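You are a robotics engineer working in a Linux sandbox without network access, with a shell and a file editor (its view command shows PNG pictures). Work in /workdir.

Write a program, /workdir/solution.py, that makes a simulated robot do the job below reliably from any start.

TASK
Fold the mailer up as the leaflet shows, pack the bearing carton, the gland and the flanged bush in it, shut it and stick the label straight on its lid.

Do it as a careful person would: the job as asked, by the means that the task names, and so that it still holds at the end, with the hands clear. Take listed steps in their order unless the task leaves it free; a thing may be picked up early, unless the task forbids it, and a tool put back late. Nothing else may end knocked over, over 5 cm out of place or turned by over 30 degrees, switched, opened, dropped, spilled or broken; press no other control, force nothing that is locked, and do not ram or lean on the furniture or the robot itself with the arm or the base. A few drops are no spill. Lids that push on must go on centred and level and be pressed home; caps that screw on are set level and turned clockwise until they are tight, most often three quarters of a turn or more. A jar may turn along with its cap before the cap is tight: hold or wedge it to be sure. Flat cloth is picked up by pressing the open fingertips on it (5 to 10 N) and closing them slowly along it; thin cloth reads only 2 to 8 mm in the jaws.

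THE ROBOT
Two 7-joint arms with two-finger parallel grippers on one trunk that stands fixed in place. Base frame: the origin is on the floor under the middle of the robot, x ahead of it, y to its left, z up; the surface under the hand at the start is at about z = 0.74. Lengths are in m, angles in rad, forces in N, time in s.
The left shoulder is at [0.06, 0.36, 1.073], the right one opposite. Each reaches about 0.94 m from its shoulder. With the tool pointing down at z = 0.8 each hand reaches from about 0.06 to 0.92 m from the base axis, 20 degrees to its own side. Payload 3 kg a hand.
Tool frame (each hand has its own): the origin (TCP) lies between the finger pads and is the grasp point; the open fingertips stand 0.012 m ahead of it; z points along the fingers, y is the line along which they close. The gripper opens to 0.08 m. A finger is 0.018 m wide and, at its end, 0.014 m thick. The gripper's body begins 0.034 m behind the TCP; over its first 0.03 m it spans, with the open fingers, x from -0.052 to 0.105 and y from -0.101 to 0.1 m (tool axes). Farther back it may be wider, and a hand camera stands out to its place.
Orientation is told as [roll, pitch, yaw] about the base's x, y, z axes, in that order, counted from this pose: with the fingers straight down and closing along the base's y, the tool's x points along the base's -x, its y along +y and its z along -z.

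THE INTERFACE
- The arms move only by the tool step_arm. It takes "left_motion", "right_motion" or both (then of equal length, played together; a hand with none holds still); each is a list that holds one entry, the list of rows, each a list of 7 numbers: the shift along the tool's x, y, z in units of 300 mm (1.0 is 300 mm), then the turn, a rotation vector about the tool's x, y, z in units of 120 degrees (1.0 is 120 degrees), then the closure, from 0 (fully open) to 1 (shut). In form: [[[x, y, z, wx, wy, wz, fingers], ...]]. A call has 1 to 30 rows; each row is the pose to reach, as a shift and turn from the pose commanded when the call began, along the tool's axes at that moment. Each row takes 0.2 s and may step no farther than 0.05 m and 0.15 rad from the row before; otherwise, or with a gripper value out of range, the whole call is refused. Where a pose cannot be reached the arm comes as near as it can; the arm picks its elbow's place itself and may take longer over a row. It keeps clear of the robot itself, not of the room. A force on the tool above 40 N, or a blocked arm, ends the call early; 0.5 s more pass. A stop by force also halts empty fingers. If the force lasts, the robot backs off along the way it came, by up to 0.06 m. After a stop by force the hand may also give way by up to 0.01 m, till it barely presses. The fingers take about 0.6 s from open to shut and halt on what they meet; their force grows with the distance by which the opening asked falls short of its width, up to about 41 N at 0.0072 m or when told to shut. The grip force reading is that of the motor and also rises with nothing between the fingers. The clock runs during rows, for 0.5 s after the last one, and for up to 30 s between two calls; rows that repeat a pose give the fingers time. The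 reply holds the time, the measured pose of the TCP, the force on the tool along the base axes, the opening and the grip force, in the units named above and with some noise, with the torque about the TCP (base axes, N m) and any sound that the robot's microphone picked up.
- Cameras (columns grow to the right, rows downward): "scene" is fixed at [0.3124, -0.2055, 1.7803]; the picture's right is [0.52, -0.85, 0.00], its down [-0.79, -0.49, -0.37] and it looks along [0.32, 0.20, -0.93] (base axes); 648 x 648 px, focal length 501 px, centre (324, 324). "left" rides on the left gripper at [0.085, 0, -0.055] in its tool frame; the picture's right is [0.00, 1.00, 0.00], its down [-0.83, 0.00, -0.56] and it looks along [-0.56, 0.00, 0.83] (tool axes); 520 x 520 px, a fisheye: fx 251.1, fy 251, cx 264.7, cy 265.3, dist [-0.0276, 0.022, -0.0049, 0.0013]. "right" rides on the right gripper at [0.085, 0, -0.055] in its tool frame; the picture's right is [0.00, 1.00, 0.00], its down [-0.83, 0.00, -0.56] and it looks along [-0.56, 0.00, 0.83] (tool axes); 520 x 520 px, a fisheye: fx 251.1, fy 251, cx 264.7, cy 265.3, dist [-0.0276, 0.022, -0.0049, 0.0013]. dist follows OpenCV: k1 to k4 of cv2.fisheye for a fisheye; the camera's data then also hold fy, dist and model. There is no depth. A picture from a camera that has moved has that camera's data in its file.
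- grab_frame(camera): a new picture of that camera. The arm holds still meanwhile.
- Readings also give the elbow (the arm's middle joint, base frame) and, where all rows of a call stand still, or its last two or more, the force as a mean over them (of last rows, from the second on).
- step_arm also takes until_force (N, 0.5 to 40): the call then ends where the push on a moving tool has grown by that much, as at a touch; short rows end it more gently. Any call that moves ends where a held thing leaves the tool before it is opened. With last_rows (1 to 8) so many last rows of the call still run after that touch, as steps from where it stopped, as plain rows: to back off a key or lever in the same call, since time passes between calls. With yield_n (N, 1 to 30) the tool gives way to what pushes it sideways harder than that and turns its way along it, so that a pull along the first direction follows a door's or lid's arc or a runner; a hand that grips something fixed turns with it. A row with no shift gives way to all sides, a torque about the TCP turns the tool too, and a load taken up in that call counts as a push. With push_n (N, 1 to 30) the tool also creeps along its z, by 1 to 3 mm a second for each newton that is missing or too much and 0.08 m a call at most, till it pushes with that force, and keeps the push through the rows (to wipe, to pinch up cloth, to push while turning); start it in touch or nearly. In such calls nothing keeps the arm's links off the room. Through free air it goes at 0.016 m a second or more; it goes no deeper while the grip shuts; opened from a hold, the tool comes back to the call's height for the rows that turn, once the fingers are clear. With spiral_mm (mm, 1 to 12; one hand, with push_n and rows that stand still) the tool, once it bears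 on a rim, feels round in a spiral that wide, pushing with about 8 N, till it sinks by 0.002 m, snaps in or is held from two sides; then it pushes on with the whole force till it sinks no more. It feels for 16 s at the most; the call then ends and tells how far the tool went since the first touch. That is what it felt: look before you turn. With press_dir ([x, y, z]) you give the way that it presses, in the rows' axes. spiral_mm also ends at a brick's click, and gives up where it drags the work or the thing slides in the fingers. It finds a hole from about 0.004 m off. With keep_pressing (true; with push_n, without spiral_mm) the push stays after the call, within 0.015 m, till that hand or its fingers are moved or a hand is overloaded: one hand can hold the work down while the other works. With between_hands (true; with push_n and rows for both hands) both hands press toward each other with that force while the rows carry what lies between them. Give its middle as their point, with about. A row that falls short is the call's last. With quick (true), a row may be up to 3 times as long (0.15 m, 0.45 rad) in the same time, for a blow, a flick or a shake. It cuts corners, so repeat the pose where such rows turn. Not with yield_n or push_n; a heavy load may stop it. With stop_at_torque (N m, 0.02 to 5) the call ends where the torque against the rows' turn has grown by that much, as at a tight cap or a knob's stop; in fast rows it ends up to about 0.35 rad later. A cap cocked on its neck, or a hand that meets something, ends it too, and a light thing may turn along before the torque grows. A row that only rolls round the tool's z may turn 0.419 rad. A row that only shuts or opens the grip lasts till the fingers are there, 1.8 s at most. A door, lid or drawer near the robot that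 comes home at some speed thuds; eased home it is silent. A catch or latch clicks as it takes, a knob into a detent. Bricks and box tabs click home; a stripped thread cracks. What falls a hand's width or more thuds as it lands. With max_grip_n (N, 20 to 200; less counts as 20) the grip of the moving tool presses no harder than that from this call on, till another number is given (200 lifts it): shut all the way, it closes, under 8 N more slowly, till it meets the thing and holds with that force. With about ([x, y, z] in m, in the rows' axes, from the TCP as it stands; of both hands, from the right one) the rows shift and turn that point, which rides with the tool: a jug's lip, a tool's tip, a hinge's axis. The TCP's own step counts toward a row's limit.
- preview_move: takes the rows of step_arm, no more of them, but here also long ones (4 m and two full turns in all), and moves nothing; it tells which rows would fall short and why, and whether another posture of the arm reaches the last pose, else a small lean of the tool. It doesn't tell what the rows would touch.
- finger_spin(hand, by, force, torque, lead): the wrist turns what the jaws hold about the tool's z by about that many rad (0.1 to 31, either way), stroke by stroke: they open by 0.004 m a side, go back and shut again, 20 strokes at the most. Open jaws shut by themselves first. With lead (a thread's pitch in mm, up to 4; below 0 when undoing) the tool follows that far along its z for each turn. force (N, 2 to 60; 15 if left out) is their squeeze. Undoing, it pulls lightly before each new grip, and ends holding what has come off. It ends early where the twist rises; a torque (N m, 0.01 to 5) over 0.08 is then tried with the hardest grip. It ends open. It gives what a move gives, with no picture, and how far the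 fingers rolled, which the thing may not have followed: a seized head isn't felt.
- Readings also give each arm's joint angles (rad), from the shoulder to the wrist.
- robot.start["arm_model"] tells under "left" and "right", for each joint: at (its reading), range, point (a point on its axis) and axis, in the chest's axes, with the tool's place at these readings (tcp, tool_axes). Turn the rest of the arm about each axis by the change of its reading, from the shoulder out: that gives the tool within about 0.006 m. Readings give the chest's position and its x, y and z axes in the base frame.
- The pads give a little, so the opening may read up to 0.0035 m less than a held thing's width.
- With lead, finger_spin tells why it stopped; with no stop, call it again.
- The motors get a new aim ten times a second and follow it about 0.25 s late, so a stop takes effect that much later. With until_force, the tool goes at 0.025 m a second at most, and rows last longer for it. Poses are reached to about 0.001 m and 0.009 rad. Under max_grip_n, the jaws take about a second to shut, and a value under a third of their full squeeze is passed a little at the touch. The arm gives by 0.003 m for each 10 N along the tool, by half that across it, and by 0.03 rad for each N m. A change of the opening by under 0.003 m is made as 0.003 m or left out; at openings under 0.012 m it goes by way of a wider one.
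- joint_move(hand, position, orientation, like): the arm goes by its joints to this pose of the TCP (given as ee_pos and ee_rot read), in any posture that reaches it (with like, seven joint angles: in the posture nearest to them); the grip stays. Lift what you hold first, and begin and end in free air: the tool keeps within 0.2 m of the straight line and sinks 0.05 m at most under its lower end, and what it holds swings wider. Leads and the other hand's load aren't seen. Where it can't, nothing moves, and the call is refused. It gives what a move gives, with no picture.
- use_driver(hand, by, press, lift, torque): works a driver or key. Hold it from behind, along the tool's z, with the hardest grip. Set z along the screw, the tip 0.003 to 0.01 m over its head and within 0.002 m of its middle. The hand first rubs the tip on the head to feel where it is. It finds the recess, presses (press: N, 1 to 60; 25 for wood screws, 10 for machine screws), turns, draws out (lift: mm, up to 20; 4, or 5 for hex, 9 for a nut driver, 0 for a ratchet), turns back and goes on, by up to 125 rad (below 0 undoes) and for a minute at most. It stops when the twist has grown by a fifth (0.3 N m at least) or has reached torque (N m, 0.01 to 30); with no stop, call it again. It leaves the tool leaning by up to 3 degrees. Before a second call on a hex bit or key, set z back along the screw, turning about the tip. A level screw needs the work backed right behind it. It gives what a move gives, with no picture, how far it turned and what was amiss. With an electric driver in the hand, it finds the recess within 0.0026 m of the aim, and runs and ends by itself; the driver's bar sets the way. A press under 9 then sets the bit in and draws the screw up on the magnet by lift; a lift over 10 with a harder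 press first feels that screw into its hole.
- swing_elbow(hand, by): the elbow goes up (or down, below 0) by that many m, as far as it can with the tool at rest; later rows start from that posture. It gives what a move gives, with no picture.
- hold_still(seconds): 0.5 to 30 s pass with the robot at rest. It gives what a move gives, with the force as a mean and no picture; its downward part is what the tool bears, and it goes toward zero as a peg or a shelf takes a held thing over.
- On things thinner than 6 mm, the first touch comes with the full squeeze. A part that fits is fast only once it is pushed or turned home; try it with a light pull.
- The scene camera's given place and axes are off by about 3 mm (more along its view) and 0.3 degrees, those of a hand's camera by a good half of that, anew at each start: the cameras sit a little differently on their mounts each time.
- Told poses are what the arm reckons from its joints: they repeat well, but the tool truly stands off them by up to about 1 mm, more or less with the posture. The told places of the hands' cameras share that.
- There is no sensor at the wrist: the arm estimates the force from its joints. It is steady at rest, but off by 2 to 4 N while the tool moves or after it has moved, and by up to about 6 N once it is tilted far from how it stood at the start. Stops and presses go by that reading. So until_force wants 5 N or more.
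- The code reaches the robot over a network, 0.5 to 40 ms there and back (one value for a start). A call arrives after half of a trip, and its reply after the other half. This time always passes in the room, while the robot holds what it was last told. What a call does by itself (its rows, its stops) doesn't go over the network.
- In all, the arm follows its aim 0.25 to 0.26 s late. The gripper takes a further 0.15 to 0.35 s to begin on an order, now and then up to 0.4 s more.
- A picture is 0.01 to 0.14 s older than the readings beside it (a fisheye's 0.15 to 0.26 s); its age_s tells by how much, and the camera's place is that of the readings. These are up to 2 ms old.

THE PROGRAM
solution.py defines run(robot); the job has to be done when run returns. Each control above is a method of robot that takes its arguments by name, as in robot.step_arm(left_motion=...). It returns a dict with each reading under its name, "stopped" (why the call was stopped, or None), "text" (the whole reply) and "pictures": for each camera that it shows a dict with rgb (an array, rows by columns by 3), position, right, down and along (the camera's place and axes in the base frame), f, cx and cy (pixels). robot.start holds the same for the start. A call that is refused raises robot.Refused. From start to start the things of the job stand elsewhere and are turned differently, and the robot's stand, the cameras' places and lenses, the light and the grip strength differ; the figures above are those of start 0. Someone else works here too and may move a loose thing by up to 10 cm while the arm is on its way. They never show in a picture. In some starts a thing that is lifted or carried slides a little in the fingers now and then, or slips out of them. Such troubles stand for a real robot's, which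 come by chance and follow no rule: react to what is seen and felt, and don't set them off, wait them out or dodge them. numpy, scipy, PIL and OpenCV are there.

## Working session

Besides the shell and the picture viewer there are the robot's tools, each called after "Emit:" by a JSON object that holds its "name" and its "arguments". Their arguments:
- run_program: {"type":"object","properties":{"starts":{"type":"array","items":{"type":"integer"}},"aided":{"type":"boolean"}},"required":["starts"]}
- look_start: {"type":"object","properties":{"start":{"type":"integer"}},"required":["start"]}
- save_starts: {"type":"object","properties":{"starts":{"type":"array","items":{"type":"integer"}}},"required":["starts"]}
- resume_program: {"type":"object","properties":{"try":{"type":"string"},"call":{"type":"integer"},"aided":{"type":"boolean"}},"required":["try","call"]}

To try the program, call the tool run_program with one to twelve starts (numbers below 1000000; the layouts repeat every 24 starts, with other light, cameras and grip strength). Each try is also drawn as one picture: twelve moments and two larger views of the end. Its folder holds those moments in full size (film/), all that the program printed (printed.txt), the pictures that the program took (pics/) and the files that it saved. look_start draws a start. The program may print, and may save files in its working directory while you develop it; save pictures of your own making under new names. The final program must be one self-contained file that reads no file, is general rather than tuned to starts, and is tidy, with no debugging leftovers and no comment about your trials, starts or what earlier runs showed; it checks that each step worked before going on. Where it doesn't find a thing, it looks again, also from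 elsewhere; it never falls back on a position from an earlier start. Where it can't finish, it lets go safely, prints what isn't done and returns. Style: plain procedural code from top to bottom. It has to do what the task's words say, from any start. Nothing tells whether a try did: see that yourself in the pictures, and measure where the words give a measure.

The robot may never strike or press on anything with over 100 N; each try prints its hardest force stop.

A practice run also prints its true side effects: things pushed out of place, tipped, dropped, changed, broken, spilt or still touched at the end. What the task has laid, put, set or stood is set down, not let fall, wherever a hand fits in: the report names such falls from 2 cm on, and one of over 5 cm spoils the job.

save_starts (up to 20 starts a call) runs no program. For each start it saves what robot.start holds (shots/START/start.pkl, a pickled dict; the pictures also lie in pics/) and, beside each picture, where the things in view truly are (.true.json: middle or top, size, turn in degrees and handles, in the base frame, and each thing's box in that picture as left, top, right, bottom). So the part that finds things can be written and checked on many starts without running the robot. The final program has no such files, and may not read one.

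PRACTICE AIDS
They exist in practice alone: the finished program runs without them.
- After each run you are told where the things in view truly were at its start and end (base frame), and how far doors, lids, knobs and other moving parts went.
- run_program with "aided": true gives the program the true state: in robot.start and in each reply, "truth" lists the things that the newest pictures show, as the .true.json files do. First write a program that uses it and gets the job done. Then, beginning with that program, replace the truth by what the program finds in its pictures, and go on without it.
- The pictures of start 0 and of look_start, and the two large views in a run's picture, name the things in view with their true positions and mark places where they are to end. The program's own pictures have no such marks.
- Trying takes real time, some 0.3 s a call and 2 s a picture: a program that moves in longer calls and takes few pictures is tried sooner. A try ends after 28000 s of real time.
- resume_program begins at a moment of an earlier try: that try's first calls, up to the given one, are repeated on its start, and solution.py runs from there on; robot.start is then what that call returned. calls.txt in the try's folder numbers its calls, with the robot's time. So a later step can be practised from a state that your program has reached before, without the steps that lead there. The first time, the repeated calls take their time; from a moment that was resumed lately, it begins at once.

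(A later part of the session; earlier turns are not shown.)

```bash
cd /workdir && cat src/a_see.py
```

```text
# ---------------------------------------------------------------- seeing

MOUNT_SPREAD = np.array([1.8, 1.8, 2.2, 0.2, 0.2, 0.2])     # mm and degrees that a camera may sit off its told place
WINDOW = np.ones((7, 7), np.uint8)


def sorted_picture(hand, picture):
    """The picture with its pixels sorted by colour. The table's wood sets the white balance.

    Only broad wood counts as table, since the card's cut edges have the same colour.
    """
    red, green, blue = cv2.split(cv2.GaussianBlur(picture['rgb'].astype(np.float32), (0, 0), 0.7))
    rows, columns = np.indices(red.shape) - np.array([picture['cy'], picture['cx']])[:, None, None]
    usable = (np.hypot(rows, columns) < 272) & (rows < 168 - 0.0011 * columns ** 2)
    tint, flush = (blue - red) / (blue + red + 12), (red - green) / (red + green + 12)
    light = (red + green + blue) / 3
    brown = usable & (tint < -0.15) & (tint > -0.42) & (flush < 0.2) & (light > 50)
    tint, flush, light = tint - np.median(tint[brown]) - 0.28, flush - np.median(flush[brown]) + 0.1, light / np.median(light[brown])
    grey, wood = usable & (np.abs(tint) < 0.15), usable & (np.abs(tint + 0.29) < 0.12) & (flush < 0.2)
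    return dict(picture, hand=hand, yellow=-tint - flush - 0.18, light=light, blueness=blue - red, blue=usable & (tint > 0.22),
                wood=wood, table=cv2.morphologyEx(np.uint8(wood), cv2.MORPH_OPEN, WINDOW) > 0,
                white=grey & (light > 1.25), dark=grey & (light < 0.85))


def take_pictures(*hands):
    note(S['robot'].hold_still(seconds=0.5))
    return [sorted_picture(hand, note(S['robot'].grab_frame(camera=hand))['pictures'][hand]) for hand in hands]


def project(picture, positions, mount=None):
    """The pixels of positions in a fisheye picture."""
    mount = S['mount'][picture['hand']] if mount is None else mount
    axes = np.array([picture['right'], picture['down'], picture['along']])
    seen = ((positions - picture['position']) @ axes.T - mount[:3] / 1000) @ turn(mount[3:], 1)
    aside = np.hypot(seen[..., 0], seen[..., 1]) + 1e-9
    angle = np.minimum(np.arctan2(aside, seen[..., 2]), 1.6)
    bent = angle * np.polyval([*picture['dist'][::-1], 1], angle ** 2)
    return seen[..., :2] * (bent / aside)[..., None] * (picture['f'], picture['fy']) + (picture['cx'], picture['cy'])


def sample(image, pixels):
    """An image's values at a two-dimensional array of pixels."""
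    return cv2.remap(np.asarray(image, np.float32), np.asarray(pixels, np.float32), None, cv2.INTER_LINEAR)


def covered(image, faces):
    mask = np.zeros(image.shape, np.uint8)
    for face in faces:
        cv2.fillPoly(mask, [np.round(face * 8).astype(np.int32)], 1, shift=3)
    return mask


def edge_image(signal, inside, outside):
    """An image that falls through zero where the inside colour gives way to the outside one."""
    near = cv2.dilate(inside.astype(np.uint8), WINDOW) & cv2.dilate(outside.astype(np.uint8), WINDOW)
    return np.where(near, signal - (cv2.dilate(signal, WINDOW) + cv2.erode(signal, WINDOW)) / 2, np.nan)


def edge_offsets(edges, faces, reach):
    """For the points round some faces: the way out, and how many pixels that way the edge is seen (inf where it is not)."""
    points = np.vstack(faces)
    tangents = np.vstack([(np.roll(face, -1, 0) - np.roll(face, 1, 0)) * np.copysign(1, cv2.contourArea(face.astype(np.float32), True))
                          for face in faces])
    normals = tangents[:, ::-1] * (1, -1) / (np.linalg.norm(tangents, axis=1, keepdims=True) + 1e-9)
    steps = np.arange(-reach, reach + 0.1, 0.5)
    profile = sample(edges, points[:, None] + steps[:, None] * normals[:, None])
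    on_rim = sample(covered(edges, faces), points[:, None] + np.array([[2.5], [5]]) * normals[:, None]).max(axis=1) < 0.3
    falling = (profile[:, :-1] > 0) & (profile[:, 1:] < 0) & on_rim[:, None]
    crossings = np.where(falling, steps[:-1] + 0.5 * profile[:, :-1] / np.maximum(-np.diff(profile), 1e-9), np.inf)
    return normals, crossings[np.arange(len(points)), np.abs(crossings).argmin(axis=1)]


def fit_edges(edge_images, draw, guess, spread, reaches=(14, 10, 7, 5, 4, 3, 3)):
    """The values, near the guess, for which the faces that `draw` gives for each picture end at that picture's edges."""
    def points(change):
        return np.vstack([np.vstack(faces) for faces in draw(guess + change * spread)])
    change = np.zeros(len(guess))
    for reach in reaches:
        found = [edge_offsets(*entry, reach) for entry in zip(edge_images, draw(guess + change * spread))]
        normals, offsets = (np.concatenate(part) for part in zip(*found))
        seen, now = np.isfinite(offsets), points(change)
        slopes = np.column_stack([((points(change + step) - now) * normals).sum(axis=1)[seen] * 100 for step in np.eye(len(guess)) / 100])
        weights = 0.4 / (1 + (4 * offsets[seen] / reach) ** 2)
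        change += np.linalg.solve(slopes.T * weights @ slopes + np.eye(len(guess)), slopes.T * weights @ offsets[seen] - change)
    return guess + change * spread


def best_frame(pictures, points, votes, around, reach, turns, stride):
    """The frame, within `reach` m and `turns` degrees of another, in which the pixels of some points get the most votes."""
    step = np.array([stride, stride, 10])
    span = np.ceil([reach, reach, turns] / step)
    for _ in range(3):
        xs, ys, yaws = (middle + size * np.arange(-count, count + 1) for middle, size, count in zip(around, step, span))
        shifts = np.array([(x, y, 0) for x in xs for y in ys])
        tally = np.array([sum(votes(picture, project(picture, shifts[:, None] + place((0, 0, yaw), points))) for picture in pictures)
                          for yaw in yaws])
        yaw, shift = np.unravel_index(tally.argmax(), tally.shape)
        around, step, span = (*shifts[shift, :2], yaws[yaw]), step / 3, (3, 3, 3)
    return around


# ---------------------------------------------------------------- seeing the mailer

MID = 1.5           # mm, half the card's thickness
# Each panel of the flat blank: the panel that it hangs on, and its corners (mm), counter-clockwise from its crease.
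MIDDLE_PANELS = {
    'floor': (None, [(-98.3, -59), (98.3, -59), (98.3, 59), (-98.3, 59)]),
    'front wall': ('floor', [(95, -59), (-95, -59), (-95, -123.5), (-11, -123.5), (-7, -114), (7, -114), (11, -123.5), (95, -123.5)]),
    'back wall': ('floor', [(-95, 59), (95, 59), (95, 124.1), (-95, 124.1)]),
    'lid': ('back wall', [(-87, 124.1), (87, 124.1), (87, 238.7), (-87, 238.7)]),
    'tuck': ('lid', [(-82.5, 238.7), (82.5, 238.7), (82.5, 279), (77, 291.5), (64, 297), (-64, 297), (-77, 291.5), (-82.5, 279)])}
SIDE_PANELS = {
    'front ear': ('front wall', [(94.9, -61), (94.9, -120), (125, -120), (149.5, -106), (149.5, -61)]),
    'back ear': ('back wall', [(94.9, 120), (94.9, 61), (149.5, 61), (149.5, 106), (125, 120)]),
    'outer wall': ('floor', [(98.3, 59.5), (98.3, -59.5), (163.3, -59.5), (163.3, 59.5)]),
    'wall top': ('outer wall', [(163.3, 55.5), (163.3, -55.5), (170, -55.5), (170, 55.5)]),
    'inner wall': ('wall top', [(170, 55.5), (170, -55.5), (232.5, -52.5), (232.5, 52.5)]),
    'wing': ('lid', [(87, 232), (87, 127), (105, 133), (120, 146), (142, 175), (142, 211.5)])}


def dense(polygon, spacing):
    corners = np.asarray(polygon, float)
    rim = np.vstack([np.linspace(a, b, max(1, int(np.ceil(np.linalg.norm(b - a) / spacing))), endpoint=False)
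                     for a, b in zip(corners, np.roll(corners, -1, axis=0))])
    return np.column_stack([rim, np.zeros(len(rim))])


def all_panels():
    """For each panel: the one that it hangs on, a point of its crease, the crease's direction and the panel's rim."""
    outlines = dict(MIDDLE_PANELS)
    for hand in HANDS:
        for name, (parent, corners) in SIDE_PANELS.items():
            own = corners if hand == 'right' else [(-x, y) for x, y in corners[1::-1] + corners[:1:-1]]
            outlines[hand + ' ' + name] = (parent if parent in MIDDLE_PANELS else hand + ' ' + parent, own)
    rims = {name: (parent, dense(corners, 6) + UP * MID) for name, (parent, corners) in outlines.items()}
    return {name: (parent, rim[0], (rim[1] - rim[0]) / np.linalg.norm(rim[1] - rim[0]), rim) for name, (parent, rim) in rims.items()}


PANELS = all_panels()
OUTLINE = np.vstack([rim for *_, rim in PANELS.values()])[::4]


def folded(angles):
    """Each panel's rim and normal in the mailer's frame, for the angles of the creases that are not flat."""
    poses = {None: (np.eye(3), np.zeros(3))}
    for name, (parent, pivot, axis, _) in PANELS.items():
        rotation, shift = poses[parent]
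        fold = turn(axis, angles[name]) if name in angles else np.eye(3)
        poses[name] = (rotation @ fold, shift + rotation @ (pivot - fold @ pivot))
    return [(rim @ poses[name][0].T + poses[name][1], poses[name][0][:, 2]) for name, (*_, rim) in PANELS.items()]


def mailer_faces(picture, frame, angles, mount=None):
    """The panels' faces that are turned to the camera, in pixels."""
    eye = local(frame, picture['position'])
    faces = [rim + normal * MID * np.clip((eye - rim[0]) @ normal / 10, -1, 1) for rim, normal in folded(angles)]
    return np.split(project(picture, place(frame, np.vstack(faces)), mount), np.cumsum([len(face) for face in faces[:-1]]))


def card_edges(pictures):
    return [edge_image(picture['blueness'], cv2.dilate(np.uint8(picture['blue']), WINDOW, iterations=2), picture['table']) for picture in pictures]


def search_mailer(pictures, angles, around, reach, turns):
    """The frame in which the mailer's shape covers the most card and the least table."""
    faces = [rim[::4] for rim, _ in folded(angles)]
    ends = np.cumsum([len(face) for face in faces[:-1]])

    def votes(picture, candidates):
        image = cv2.resize(np.float32(2.0 * picture['blue'] - picture['wood']), None, fx=0.25, fy=0.25, interpolation=cv2.INTER_AREA)
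        return np.array([np.vdot(image, covered(image, np.split(pixels / 4 - 0.375, ends))) for pixels in candidates])
    return best_frame(pictures, np.vstack(faces), votes, around, reach, turns, 0.03)


def fit_mailer(pictures, frame, angles):
    """The mailer's frame and the angles of its folded creases."""
    def draw(values):
        return [mailer_faces(picture, values[:3], dict(zip(angles, values[3:]))) for picture in pictures]
    values = fit_edges(card_edges(pictures), draw, np.array([*frame, *angles.values()], float), np.array([0.01, 0.01, 4] + [3] * len(angles)))
    return tuple(values[:3]), dict(zip(angles, values[3:]))


def fit_cameras(pictures, frame):
    """Finds how the hands' cameras really sit, from views of the flat blank. Returns its frame."""
    def draw(values):
        return [mailer_faces(picture, values[:3], {}, values[3:].reshape(2, 6)[HANDS.index(picture['hand'])]) for picture in pictures]
    values = fit_edges(card_edges(pictures), draw, np.r_[frame, np.zeros(12)], np.r_[0.01, 0.01, 4, MOUNT_SPREAD, MOUNT_SPREAD])
    S['mount'] = dict(zip(HANDS, values[3:].reshape(2, 6)))
    return tuple(values[:3])


def misfit(pictures, frame, angles):
    """The share of the mailer's picture in which the table shows instead, or card where the table should."""
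    wrong = right = 0
    for picture in pictures:
        mask = covered(picture['blue'], mailer_faces(picture, frame, angles))
        flat = covered(picture['blue'], mailer_faces(picture, frame, {}))
        wrong += (picture['table'] & (cv2.erode(mask, WINDOW) > 0)).sum() + (picture['blue'] & (flat > cv2.dilate(mask, WINDOW))).sum()
        right += (picture['blue'] & (mask > 0)).sum()
    return (wrong + 30) / (wrong + right + 30)


# ---------------------------------------------------------------- seeing the table, the parts and the label

MAP_CELL = 2.0      # mm
MAP = np.stack(np.meshgrid(np.arange(0.1, 1.1, MAP_CELL / 1000), np.arange(-0.8, 0.8, MAP_CELL / 1000), [TABLE], indexing='ij'), -1)[:, :, 0]
PART_HEIGHT = {'bearing carton': 10, 'gland': 13, 'flanged bush': 18}     # mm, of what marks a part in a picture
PART_CORNERS = {'bearing carton': 4, 'gland': 6, 'flanged bush': 0}
FEEDER_TOP = 75.3
FEEDER_SIDE = (0.57, -0.42, -90.0)      # the middle of the table's right half
FEEDER_OUTLINE = dense([(-60, -17), (-30, -42), (30, -42), (60, -17), (60, 101), (-60, 101)], 200)
LABEL_OUTLINE = dense([(-30, -40), (30, -40), (30, 40), (-30, 40)], 4)


def map_cells(positions):
    cells = np.clip(np.round((positions[..., :2] - MAP[0, 0, :2]) * 1000 / MAP_CELL).astype(int), 0, np.array(MAP.shape[:2]) - 1)
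    return cells[..., 0], cells[..., 1]


def paint(image, positions, value):
    cv2.fillConvexPoly(image, cv2.convexHull(np.column_stack(map_cells(positions)[::-1]).astype(np.int32)), value)


def map_table(pictures, frame, label):
    """The table's front edge, and for each cell of the map how far (mm) it lies from the feeder, the leaflet and the table's other rims."""
    seen = np.uint8(sum(sample(picture['wood'], project(picture, MAP)) for picture in pictures) > 0.5)
    bright = np.uint8(sum(sample(picture['wood'] & (picture['light'] > 0.6), project(picture, MAP)) for picture in pictures) > 0.5)
    front = int(np.median(cv2.erode(bright, WINDOW)[:, np.abs(MAP[0, :, 1]) < 0.5].argmax(axis=0))) - 3
    paint(seen, place(frame, OUTLINE), 1)
    pieces = cv2.connectedComponents(cv2.morphologyEx(seen, cv2.MORPH_OPEN, WINDOW))[1]
    _, holes, sizes, _ = cv2.connectedComponentsWithStats(np.uint8(pieces != pieces[map_cells(place(frame, (0, 0, 0)))]))
    free = np.uint8((holes == 0) | (sizes[holes, cv2.CC_STAT_AREA] * MAP_CELL ** 2 < 7000))
    free[:front + 12] = 1
    paint(free, place(label, FEEDER_OUTLINE), 0)
    return MAP[front, 0, 0], MAP_CELL * (cv2.distanceTransform(free, cv2.DIST_L2, 5) - cv2.distanceTransform(1 - free, cv2.DIST_L2, 5))


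def free_room(positions):
    return S['room'][map_cells(positions)].min()


def find_part(picture, name):
    """How well the best place in a picture looks like the part (about 1), and its frame."""
    pixels = project(picture, MAP + UP * PART_HEIGHT[name] / 1000)
    yellow, light = sample(picture['yellow'], pixels), sample(picture['light'], pixels)
    blue = sample(cv2.dilate(picture['blue'].astype(np.uint8), WINDOW[:5, :5]), pixels)
    strange = np.clip(1 - blue - sample(picture['wood'], pixels), 0, 1)
    pale = np.clip(-(yellow + 0.03) / 0.07, 0, 1) * (1 - blue)
    across, along = np.mgrid[-30:31, -30:31] * MAP_CELL

    def ring(image, inner, outer, corners=0):
        zone = np.clip(np.minimum(np.hypot(across, along) - inner, outer - np.hypot(across, along)) / MAP_CELL + 0.5, 0, 1)
        return cv2.filter2D(image, -1, zone * np.cos(corners * np.arctan2(along, across)) / zone.sum())
    if name == 'bearing carton':
        score = 0.95 * ring(pale, -2, 28) - 1.7 * ring(strange, 48, 56)
    elif name == 'gland':
        score = 1.2 * (ring(pale, 12, 19) - ring(pale, -2, 9)) - 2 * ring(strange, 32, 40)
    else:
        shade = 1 - ring(light, -2, 9) / (ring(light, 11, 16) + ring(light, 24, 34) + 0.01) * 2
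        score = 2 * shade - 2 * ring(np.maximum(pale, blue), -2, 18) - 2 * ring(strange, 32, 40)
    column, row = (pixels - (picture['cx'], picture['cy'])).transpose(2, 0, 1)
    in_view = (np.hypot(column, row) < 238) & (row < np.where(np.abs(column) < 75, 140, 55))       # off the rim and the open fingers
    score = np.where(in_view & (S['room'] > 15) & (MAP[..., 0] > S['edge']) & (from_shoulder('left', MAP.T)[0].T < 0.88), score, 0)
    peak = np.unravel_index(score.argmax(), score.shape)
    near = np.linalg.norm(MAP - MAP[peak], axis=-1) < 0.012
    middle = np.average(MAP[near], axis=0, weights=np.maximum(score[near] - score[peak] + 0.12, 0))
    corners = PART_CORNERS[name]
    if not corners:
        return score[peak], (*middle[:2], 0.0)
    headings, radii = np.arange(0, 360, 5), np.linspace(0.9, 1.1, 5) * (30 if corners == 4 else 19.5)
    around = middle + (radii[:, None, None] * np.array([heading(a) for a in headings]) + UP * PART_HEIGHT[name]) / 1000
    wave = -sample(np.maximum(picture['yellow'], -0.14), project(picture, around)).sum(axis=0) @ np.exp(1j * corners * np.radians(headings))
    return score[peak], (*middle[:2], np.angle(wave, deg=True) / corners + (45 if corners == 4 else 0))


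def share_of(pictures, colour, frame, points):
    return max(sample(picture[colour], project(picture, place(frame, points)[None])).mean() for picture in pictures)


def fit_label(pictures, frame, top, reaches):
    """How well the label shows (about 1) near a frame at a height, and its own frame."""
    edges = [edge_image(picture['light'], picture['white'], ~picture['white']) for picture in pictures]
    frame = tuple(fit_edges(edges, lambda values: [[project(picture, place(values, LABEL_OUTLINE + UP * top))] for picture in pictures],
                            np.array(frame), np.array([0.01, 0.01, 5]), reaches))
    return share_of(pictures, 'white', frame, 0.88 * LABEL_OUTLINE + UP * top), frame


def find_label(pictures, around, reach, feeder=True):
    """How well the label shows at the feeder's height (about 1), and its frame. With `feeder`, that has to lie toward its Y."""
    label = np.vstack([LABEL_OUTLINE[::2] * share for share in (0.88, 0.4)]) + UP * FEEDER_TOP
    beside = np.array([(x, y, FEEDER_TOP) for x in range(-51, 52, 17) for y in range(0, 91, 15) if abs(x) > 40 or y > 50])

    def votes(picture, candidates):
        return sum(weight * sample(picture[colour] * 1.0 - picture['wood'], pixels).sum(axis=1)
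                   for colour, weight, pixels in zip(('white', 'dark'), (1, feeder), np.split(candidates, [len(label)], axis=1)))
    frame = best_frame(pictures, np.vstack([label, beside]), votes, around, reach, 60, 0.009)
    score, frame = fit_label(pictures, frame, FEEDER_TOP, (5, 4, 3, 2, 2))
    return min(score, share_of(pictures, 'dark', frame, beside)) if feeder else score, frame


# ---------------------------------------------------------------- looking

BASE = (0.0, 0.0, 0.0)
GOOD_FIT = 0.02


def look_pose(frame, hand, shift=(0, 0, 0)):
    """The hand high beside the mailer, with its camera over the front wall."""
    return tip_pose(frame, np.add((SIDE[hand] * 180, -25, 220), shift), -90, gap=80)


def rest_pose(hand):
    return tip_pose(BASE, (480, -SIDE[hand] * 430, 230), 180, gap=80)


def turn_elbow_out(hand):
    """The arm's posture drifts as it works. This sets it anew, far to the side, and brings the hand back beside the mailer."""
    aside = tip_pose(BASE, (630, -SIDE[hand] * 500, 280), 180, gap=80)
    travel(hand, aside, 280)
    go_by_joints(hand, aside)
    travel(hand, look_pose(S['frame'], hand), 230)


def square_to_robot(frame):
    return max(0.44, frame[0]), frame[1], -90.0


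def apart(a, b):
    """By how many mm two frames differ, at 150 mm from their middle."""
    return 1000 * np.hypot(a[0] - b[0], a[1] - b[1]) + 150 * abs(np.radians(wrap(a[2] - b[2])))


def see_mailer(hands, *folds):
    """Finds the mailer, from where the hands are or else from elsewhere, and notes which of these sets of new folds it shows."""
    options = [{**S['folds'], **fold} for fold in folds or [{}]]
    for shift in (None, (0, 0, 40), (0, 30, 80)):
        if shift:
            travel_both({hand: (*look_pose(square_to_robot(S['frame']), hand, shift)[:2], None) for hand in hands}, 260)
        pictures = take_pictures(*hands)
        for moved in (False, True):
            fits = [fit_mailer(pictures, search_mailer(pictures, angles, S['frame'], 0.14, 40) if moved else S['frame'], angles) for angles in options]
            misfits = [misfit(pictures, *fit) + 0.001 * rank for rank, fit in enumerate(fits)]
            best = np.argmin(misfits); vet(pictures, *fits[best], options, misfits)
            if misfits[best] < GOOD_FIT:
                S.update(frame=fits[best][0], angles=fits[best][1], folds=options[best])
                return S['frame']
    raise Trouble('the mailer does not look as it should')


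def has_moved(*hands):
    return apart(S['frame'], see_mailer(hands)) > 7


def look(hand, *folds, shift=(0, 0, 0)):
    travel(hand, look_pose(S['frame'], hand, shift), 200)
    return see_mailer([hand], *folds)


def angle_of(crease):
    return S['angles'].get(crease, 0)


def see_part(name, pictures=()):
    """Finds a part in the pictures at hand, or else looks for it from high over the table. Returns its frame."""
    for spot in (None, (470, 330, 280), (600, 330, 280), (470, 160, 300)):
        if spot:
            travel('left', tip_pose(BASE, spot, 180, gap=80), 290)
            pictures = take_pictures('left')
        score, frame = max([find_part(picture, name) for picture in pictures] + [(0, BASE)]); vet_part(pictures, name, score, frame)
        if score > 0.6:
            S['parts'][name] = frame
            return frame
    raise Trouble('the %s was not found' % name)


def see_label(pictures, around, reach):
    for spot in (None, (520, -400, 290), (680, -400, 290)):
        if spot:
            travel('right', tip_pose(BASE, spot, 180, gap=80), 290)
            pictures, around, reach = take_pictures('right'), FEEDER_SIDE, 0.24
        score, frame = find_label(pictures, around, reach); vet_label(pictures, score, frame)
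        if score > 0.8:
            S['label'] = frame
            return frame
    raise Trouble('the label was not found')


def survey():
    """Looks the table over from both sides and from above the blank."""
    for _ in range(3):
        S.update(mount={hand: np.zeros(6) for hand in HANDS}, folds={}, angles={}, parts={})
        travel_both({hand: tip_pose(BASE, (490, -SIDE[hand] * 380, 320), -90 * SIDE[hand], 90 * SIDE[hand], 12, gap=80) for hand in HANDS}, 330)
        pictures = take_pictures(*HANDS)
        frame = search_mailer(pictures, {}, (0.5, -0.05, 0), 0.24, 180)
        travel_both({hand: look_pose(square_to_robot(frame), hand) for hand in HANDS}, 230)
        pictures += take_pictures(*HANDS)
        S['frame'] = fit_cameras(pictures, search_mailer(pictures, {}, frame, 0.05, 180)); vet(pictures, S['frame'], {}, [{}], [0])
        if max(misfit(pictures[:2], S['frame'], {}), misfit(pictures[2:], S['frame'], {})) < GOOD_FIT:
            break
    else:
        raise Trouble('the flat mailer was not found')
    S['edge'], S['room'] = map_table(pictures, S['frame'], see_label(pictures[1::2], FEEDER_SIDE, 0.24))
    for name in PART_HEIGHT:
        see_part(name, pictures[::2])
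```

```bash
cd /workdir && cat src/c_fold.py
```

```text
# ---------------------------------------------------------------- folding

WALL_HINGE, WALL_HEIGHT = 59.0, 64.5
EAR_HINGE, EAR_LENGTH = 94.9, 55.0
SIDE_HINGE = 98.3
PINCH_X, PINCH_ROLL = 76.0, 10.0
PINCH_FORCE = 32
LIFT_DEPTH = 17.0
CLAMP_RADIUS = 34.0


def outward(hand):
    return 90 - 90 * SIDE[hand]


def front_pose(frame, hand, point, tilt, roll, gap, offset=(0, 0, 0), twist=0.0):
    """A hand whose fingers close across the front wall: tilted toward the robot, and rolled to its own side.

    The offset (mm: outward, toward the lid, along the fingers) names the place in the hand that lies at the point.
    """
    lean = turn(UP, frame[2] + twist) @ turn((1, 0, 0), tilt) @ turn((0, 1, 0), roll * SIDE[hand])
    return place(frame, point) - lean @ (np.multiply(offset, (SIDE[hand], 1, -1))) / 1000, lean @ turn(UP, outward(hand) + 180) @ DOWN_POSE, gap


def front_point(hand, angle, radius, outside=0.0):
    return (SIDE[hand] * PINCH_X, -WALL_HINGE - radius * cos(angle) - outside * sin(angle), MID + radius * sin(angle) - outside * cos(angle))


def pinch_pose(frame, hand, angle=90, radius=52, gap=0, roll=PINCH_ROLL):
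    return front_pose(frame, hand, front_point(hand, angle, radius), 90 - angle, roll, gap)


def tipped(frame, holder, angle, waypoint):
    """A waypoint that goes along when the mailer is tipped about the floor's edge on the holding hand's side."""
    pivot = place(frame, (SIDE[holder] * SIDE_HINGE, 0, 0))
    tip = turn(heading(frame[2] + 90), SIDE[holder] * angle)
    return pivot + tip @ (waypoint[0] - pivot), tip @ waypoint[1], waypoint[2]


def floor_pose(frame, z):
    return tip_pose(frame, (-50, 20, z), 180, 180, 18, -HALF_FINGER)


def raise_front_wall(frame, hand):
    """The other hand holds the floor down. A finger lifts the front wall where it overhangs the table, takes it and stands it upright."""
    def pushing(angle, tilt, beyond=-0.5, gap=80, back=0):
        return front_pose(frame, hand, front_point(hand, angle, WALL_HEIGHT + beyond, MID), tilt, 0, gap, (0, -gap / 2, TIP - LIFT_DEPTH + back))

    def pinching(angle):
        return pinch_pose(frame, hand, angle, WALL_HEIGHT + TIP - LIFT_DEPTH, roll=0)
    holder = OTHER[hand]
    start = {holder: floor_pose(frame, 18), hand: pushing(0, 17, 5, back=38)}
    travel_both({key: raised(pose, 70) for key, pose in start.items()}, 120)
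    check(not has_moved(*HANDS), 'the mailer has moved')
    move_both({key: [pose] for key, pose in start.items()})
    move_both({holder: [floor_pose(frame, 6)], hand: [pushing(0, 17, 4, back=22)]}, step=6)
    move_both({holder: [floor_pose(frame, -2.3)], hand: [pushing(0, 17, 3.5)]}, step=2.5); st('beside', frame)
    move(hand, pushing(0, 17, -1), step=2)
    move(hand, pushing(8, 24, -1), pushing(16, 32, -1), pushing(26, 40), step=4, swing=3)
    move(hand, *[pushing(angle, min(40, 90 - angle)) for angle in (34, 42, 50, 55)], step=6)
    move(hand, *[pushing(55, 35, gap=gap) for gap in range(74, 7, -6)], *[pinching(55)] * 3, max_grip_n=200); st('pinched', frame)
    check(holds_card(hand), 'the front wall was not caught')
    travel(holder, look_pose(S['work'], holder), 130)
    move(hand, *[pinching(angle) for angle in (62, 70, 80, 90)], step=6); st('upright', frame)


def take_front_wall(hand, radius=52, angle=90):
    """Pinches the front wall, unless the hand has it already. A wall that has sprung back is stood up again."""
    for tries in range(3):
        if holds_card(hand):
            return
        if tries:
            back_off(hand)
            look(hand, {}, {'front wall': 55})
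        frame, now = S['frame'], angle if angle_of('front wall') > 80 else angle_of('front wall')
        travel(hand, pinch_pose(frame, hand, now, 90, 30), 120)
        if not (play({hand: [pinch_pose(frame, hand, now, radius + 6, 30)]}, step=12) or play({hand: [pinch_pose(frame, hand, now, radius, 30)]}, step=2)):
            grip(hand, 0, 3, max_grip_n=PINCH_FORCE)
            move(hand, *[pinch_pose(frame, hand, between, radius) for between in np.linspace(now, angle, 3)[1:]], step=6); st('taken', frame)
            S['folds']['front wall'] = 90
    check(holds_card(hand), 'the front wall is not in the fingers')


def leave_front_wall(hand):
    let_go(hand, 30)
    above = pinch_pose(S['frame'], hand, 90, 92, 30)
    move(hand, above, (above[0] + 0.05 * heading(S['frame'][2] + outward(hand)) + 0.03 * UP, None, None))


def bring_to_work():
    """Slides the blank to the table's edge, raises its front wall there, and draws it back by that wall to where it is folded."""
    S['work'] = work_frame()
    for _ in range(3):
        bring_to_edge()
        attempt(raise_front_wall, S['frame'], 'right')
        if holds_card('right'):
            break
        travel_both({hand: look_pose(S['frame'], hand) for hand in HANDS}, 200)
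        see_mailer(HANDS, {}, {'front wall': 25})
    check(holds_card('right'), 'the front wall could not be raised')
    radius = WALL_HEIGHT + TIP - LIFT_DEPTH + 0.5
    for _ in range(3):
        take_front_wall('right', radius)
        move('right', *[pinch_pose(frame, 'right', radius=radius, roll=0) for frame in way_to_work(S['frame'])], step=20); st('drawn', S['work'])
        S['frame'] = S['work']
        look('left', {'front wall': 90}, {'front wall': 55})
        if holds_card('right') and apart(S['frame'], S['work']) < 25:
            return
    raise Trouble('the mailer could not be drawn back from the edge')


def crease_front_wall(frame, hand):
    """The other hand holds the blank down while the front finger sweeps the wall far over, so that it springs back less."""
    def holding(z):
        return tip_pose(frame, (-45, 110, z), 180, 180, 22, -HALF_FINGER, 80)

    def sweep(angle, gap=40, roll=24):
        return front_pose(frame, hand, front_point(hand, angle, 50, MID), 0, roll, gap, (HALF_FINGER, -gap / 2, TIP))
    travel(OTHER[hand], holding(12), 120)
    move(OTHER[hand], holding(-3), step=3); st('held' + walls(frame), frame)
    move(hand, *[sweep(86, gap, 0) for gap in (12, 12, 12, 24, 40)], *[sweep(angle) for angle in (86, 100, 110, 120, 130, 140, 150, 150, 150)], step=8); st('over' + walls(frame), frame)
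    move(hand, *[sweep(angle) for angle in (135, 120, 105, 86)], *[pinch_pose(frame, hand, gap=gap) for gap in (24, 12, 0, 0, 0)], step=12, max_grip_n=PINCH_FORCE); st('again' + walls(frame), frame)


def fold_front_ear(frame, hand):
    """The shut fingers sweep the upright front wall's ear round, nearly onto the wall; it springs back to square."""
    side = SIDE[hand]

    def sweep(angle, z=40):
        ahead = MID + 9.3 * abs(sin(angle)) + 17 * abs(cos(angle))
        point = (side * (EAR_HINGE + 38 * cos(angle) + ahead * sin(angle)), -WALL_HINGE + 38 * sin(angle) - ahead * cos(angle), z)
        return tip_pose(frame, point, outward(hand), outward(hand), 20)
    travel(hand, sweep(-15, 75), 100)
    move(hand, sweep(-15), *[sweep(angle) for angle in range(0, 166, 15)], sweep(172), sweep(176), sweep(176), step=14); st('swept', frame)
    move(hand, *[sweep(angle) for angle in (160, 140, 120, 100, 80)], sweep(80, 90), step=20); st('rest', frame)


def back_ear_pose(frame, hand, angle, lean, under=0.0, radius=EAR_LENGTH):
    """The shut fingers' inner side touches the flat back wall's ear at a radius, with the tips `under` mm beyond that."""
    reach = radius * cos(angle) + MID * sin(angle) - under * sin(lean)
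    z = MID + radius * sin(angle) - MID * cos(angle) - under * cos(lean)
    return tip_pose(frame, (SIDE[hand] * (EAR_HINGE + reach), 84, z), outward(hand), outward(hand), lean, HALF_FINGER)


def fold_back_ear(frame, hand):
    """The other hand tips the blank so that the fingers get under the back ear, and they fold it right over."""
    holder = OTHER[hand]
    hold = S['aim'][holder]

    def ear(tip, *pose):
        return tipped(frame, holder, tip, back_ear_pose(frame, hand, *pose))

    def holding(tip):
        return raised(tipped(frame, holder, tip, hold), 0 if angle_of(holder + ' front ear') else EAR_LENGTH * sin(tip))
    travel(hand, ear(8, 0, 33, 0, EAR_LENGTH + 30), 100)
    move(holder, holding(8), swing=3); st('tipped', frame)
    move(hand, ear(8, 0, 33, 17, EAR_LENGTH + 12), ear(8, 0, 33, 17, EAR_LENGTH + 1), step=8)
    steps = [(8, 8, 33, 16), (8, 18, 33, 14), (8, 28, 33, 12), (6, 38, 31, 11), (3, 50, 28, 11), (0, 62, 20, 11)]
    move_both({hand: [ear(*step) for step in steps], holder: [holding(step[0]) for step in steps]}, step=8); st('ear up', frame)
    over = [ear(0, angle, 0, 0, EAR_LENGTH - 11) for angle in (90, 105, 120, 135, 150, 161, 167, 170, 172, 173, 174, 174)]
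    move(hand, ear(0, 76, 10, 11), *over, step=12); st('over', frame)
    move(hand, *over[4::-1], ear(0, 80, 0, -30), step=20); st('rest', frame)


def raise_back_wall(frame, hand):
    """The hand swings the back wall up by its standing ear, and the blank gives a little under the pull.

    The other hand then leans the front wall in, so that its body presses the other back ear down and keeps the back wall up.
    """
    holder, start = OTHER[hand], angle_of('back wall')

    def holding(angle, gap=0):
        hinge = WALL_HINGE - np.interp(angle, (start, start + (68 - start) * 0.3, 68, 96), (0, 11, 13, 2))
        point = (SIDE[hand] * EAR_HINGE, hinge + 41 * cos(angle) - 47 * sin(angle), MID + 41 * sin(angle) + 47 * cos(angle))
        return tip_pose(frame, point, -90, -90, np.interp(angle, (68, 96), (-12, 15)), gap=gap, depth=TIP)
    move(holder, pinch_pose(frame, holder, 78, CLAMP_RADIUS), swing=4)
    travel(hand, raised(holding(start, 44), 35), 110)
    move(hand, holding(start, 44), step=12)
    grip(hand, 0, 3, max_grip_n=20); st('ear held', frame)
    check(holds_card(hand), 'the back ear is not in the fingers')
    move(hand, *[holding(angle) for angle in (*np.arange(start + 4, 96, 4), 96, 96, 94)], step=6); st('back up' + walls(frame), frame)
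    clamp = [pinch_pose(frame, holder, angle, CLAMP_RADIUS) for angle in (88, 94.5)]
    move(holder, *clamp, raised(clamp[-1], -5), step=2, swing=1.5); st('clamped' + walls(frame), frame)
    let_go(hand, 30)
    move(hand, raised(S['aim'][hand], 70)); st('off' + walls(frame), frame)


def side_point(outer, top, inner, radius):
    """A point (outward, up) on the underside of a side's inner wall, for the angles of the side's three creases."""
    angle = outer + top + inner
    return (SIDE_HINGE + 65 * cos(outer) + 6.7 * cos(outer + top) + radius * cos(angle) + MID * sin(angle),
            MID + 65 * sin(outer) + 6.7 * sin(outer + top) + radius * sin(angle) - MID * cos(angle))


def side_pose(frame, hand, point, lean, gap, back, depth=0.0):
    return tip_pose(frame, (SIDE[hand] * point[0], -5, point[1]), -90, outward(hand), lean, back, gap, depth)


def raise_side(frame, hand):
    """The other hand tips the mailer so that a finger gets under the side, and it creases the outer wall upright."""
    holder = OTHER[hand]
    hold = S['aim'][holder]

    def pushing(tip, outer, flex, radius=61):
        lean = np.clip(72 - outer, -8, 38) + tip * 0.5
        return tipped(frame, holder, tip, side_pose(frame, hand, side_point(outer, flex, flex, radius), lean, 80, -40, 19))
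    travel(hand, pushing(7, 0, 0, 85), 130)
    move(holder, tipped(frame, holder, 7, hold), swing=3); st('tipped', frame)
    move(hand, pushing(7, 0, 0, 63), step=8); st('under', frame)
    steps = [(7, 2, 2), (4, 6, 6), (0, 14, 8)]
    move_both({hand: [pushing(*step) for step in steps], holder: [tipped(frame, holder, step[0], hold) for step in steps]}, step=7); st('level', frame)
    move(hand, *[pushing(0, outer, 8) for outer in (22, 30, 40, 50, 60, 70, 77, 84)], step=11); st('raised', frame)
    move(hand, *[pushing(0, outer, 2) for outer in (70, 55, 40)], side_pose(frame, hand, (235, 160), 20, 80, -40), step=18); st('rest', frame)


def loosen_clamp(hand):
    """The clamping fingers open a little, so that the front wall leans out of the way of the side's top."""
    move(hand, *[(*raised(S['aim'][hand], -2)[:2], 8)] * 4, step=2); st('loose' + walls(S['frame']), S['frame'])
    grip(hand, 8, 3, push_n=14, keep_pressing=True); st('kept' + walls(S['frame']), S['frame'])
    adopt(hand)


def rolling_pose(frame, hand, angle):
    """The inner finger's back, and then its pad, on the inner wall that has been rolled over by this angle in all."""
    top = min(angle - 98, 98)
    lean = np.interp(angle, (185, 245), (15, -4))
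    point = side_point(90, top, angle - 90 - top, np.interp(angle, (110, 140, 205, 240), (40, 18, 18, 46)))
    gap = 40 if angle < 175 else (SIDE_HINGE + 2 - point[0] + max(0, (point[1] - 66) * sin(lean))) / cos(lean)
    return side_pose(frame, hand, point, lean, gap, gap / 2 + (THICK_FINGER if angle < 180 - lean else 0))


def squeezing_pose(frame, hand, inner, z, gap=None):
    """The inner fingertip low on the inner wall, the outer finger's root on the outer wall's top."""
    width = max(11, (SIDE_HINGE + MID - inner) * cos(7) + (67 - z) * sin(7))
    return side_pose(frame, hand, (inner, z), -7, width if gap is None else gap, width / 2)


def roll_side(frame, hand):
    """The fingers roll the inner wall over the ears, draw its tabs to their slots, and the palm presses them in till they click."""
    def upright(outer):
        return raised(side_pose(frame, hand, side_point(outer, 4, 4, 61), 15, 40, 20 + THICK_FINGER), -20)

    def palm(z):
        return side_pose(frame, hand, (95.5, z - TIP), 0, 24, 0)
    move(hand, *[side_pose(frame, hand, (218, z), 20, 40, 20 + THICK_FINGER) for z in (140, 140, 140, 140, 140, 80)], step=30)
    move(hand, *[upright(outer) for outer in (45, 55, 65, 75, 85, 90)], step=12); st('up', frame)
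    move(hand, *[rolling_pose(frame, hand, angle) for angle in (110, 125, 140, 160, 170)], step=8); st('a170' + tab(hand) + walls(frame), frame)
    way = [rolling_pose(frame, hand, angle) for angle in (180, 190, 200, 215, 230, 240, 247)]
    for _ in range(4):
        drawing = [(79, 22), (82, 22), (85, 22.5), (88, 23), (91, 23), (92, 23, 8), (92, 23, 5), (92, 23, 0), (92, 23, 0)]
        move(hand, *way, *[squeezing_pose(frame, hand, *at) for at in drawing], step=7, max_grip_n=40); st('closed' + tab(hand) + walls(frame), frame)
        move(hand, *[squeezing_pose(frame, hand, 92, z, 0) for z in (23, 23, 15, 15, 15, 22.5)], step=2, max_grip_n=20); st('pushed' + tab(hand) + walls(frame), frame)
        move(hand, *[palm(z) for z in (35, 35, 35, 35, 26, 26, 26, 38)], step=2); st('palm' + tab(hand) + walls(frame), frame)
        if clicks():
            move(hand, raised(S['aim'][hand], 80)); st('off', frame)
            return
        way = []
    raise Trouble('the tabs of the %s side did not click' % hand)


def fold_ears(hand, radius):
    front, back = {hand + ' front ear': 88}, {hand + ' back ear': 88}
    for _ in range(3):
        take_front_wall(OTHER[hand], radius)
        for ear, step in ((' front ear', fold_front_ear), (' back ear', fold_back_ear)):
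            if not angle_of(hand + ear):
                attempt(step, S['frame'], hand)
        look(hand, {**front, **back}, front, back, {}, shift=(0, 110, 0))
        if angle_of(hand + ' front ear') and angle_of(hand + ' back ear'):
            return
    raise Trouble('the %s ears did not fold' % hand)


def fold_back_wall():
    for _ in range(3):
        take_front_wall('right', CLAMP_RADIUS)
        attempt(raise_back_wall, S['frame'], 'left')
        look('left', *[{'back wall': angle} for angle in (88, 65, 45, 25, 0)])
        if angle_of('back wall') > 78:
            return
        check(angle_of('back wall') < 60, 'the back wall stuck halfway')
    raise Trouble('the back wall did not stay up')


def side_angles(hand, *angles):
    return dict(zip((hand + ' outer wall', hand + ' wall top', hand + ' inner wall'), angles))


def fold_side(hand):
    for _ in range(3):
        attempt(raise_side, S['frame'], hand)
        look(hand, side_angles(hand, 42, 2, 2), side_angles(hand, 20, 2, 2), {})
        if angle_of(hand + ' outer wall') > 25:
            break
    else:
        raise Trouble('the %s side did not rise' % hand)
    if hand == 'left':
        loosen_clamp('right')
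    roll_side(S['frame'], hand)
    look(hand, side_angles(hand, 90, 90, 90))


def change_hands(hand, radius, angle=90):
    """One hand takes the front wall over from the other."""
    turn_elbow_out(hand)
    take_front_wall(hand, radius, angle)
    leave_front_wall(OTHER[hand])
    turn_elbow_out(OTHER[hand])
    see_mailer([OTHER[hand]])


def erect():
    """Folds the blank up to an open box. One hand holds the front wall all the time."""
    attempt(crease_front_wall, S['frame'], 'right')
    change_hands('left', 52)
    fold_ears('right', 52)
    change_hands('right', CLAMP_RADIUS)
    fold_ears('left', CLAMP_RADIUS)
    fold_back_wall()
    fold_side('left')
    change_hands('left', 45, 87.5)
    fold_side('right')
    leave_front_wall('left')
```

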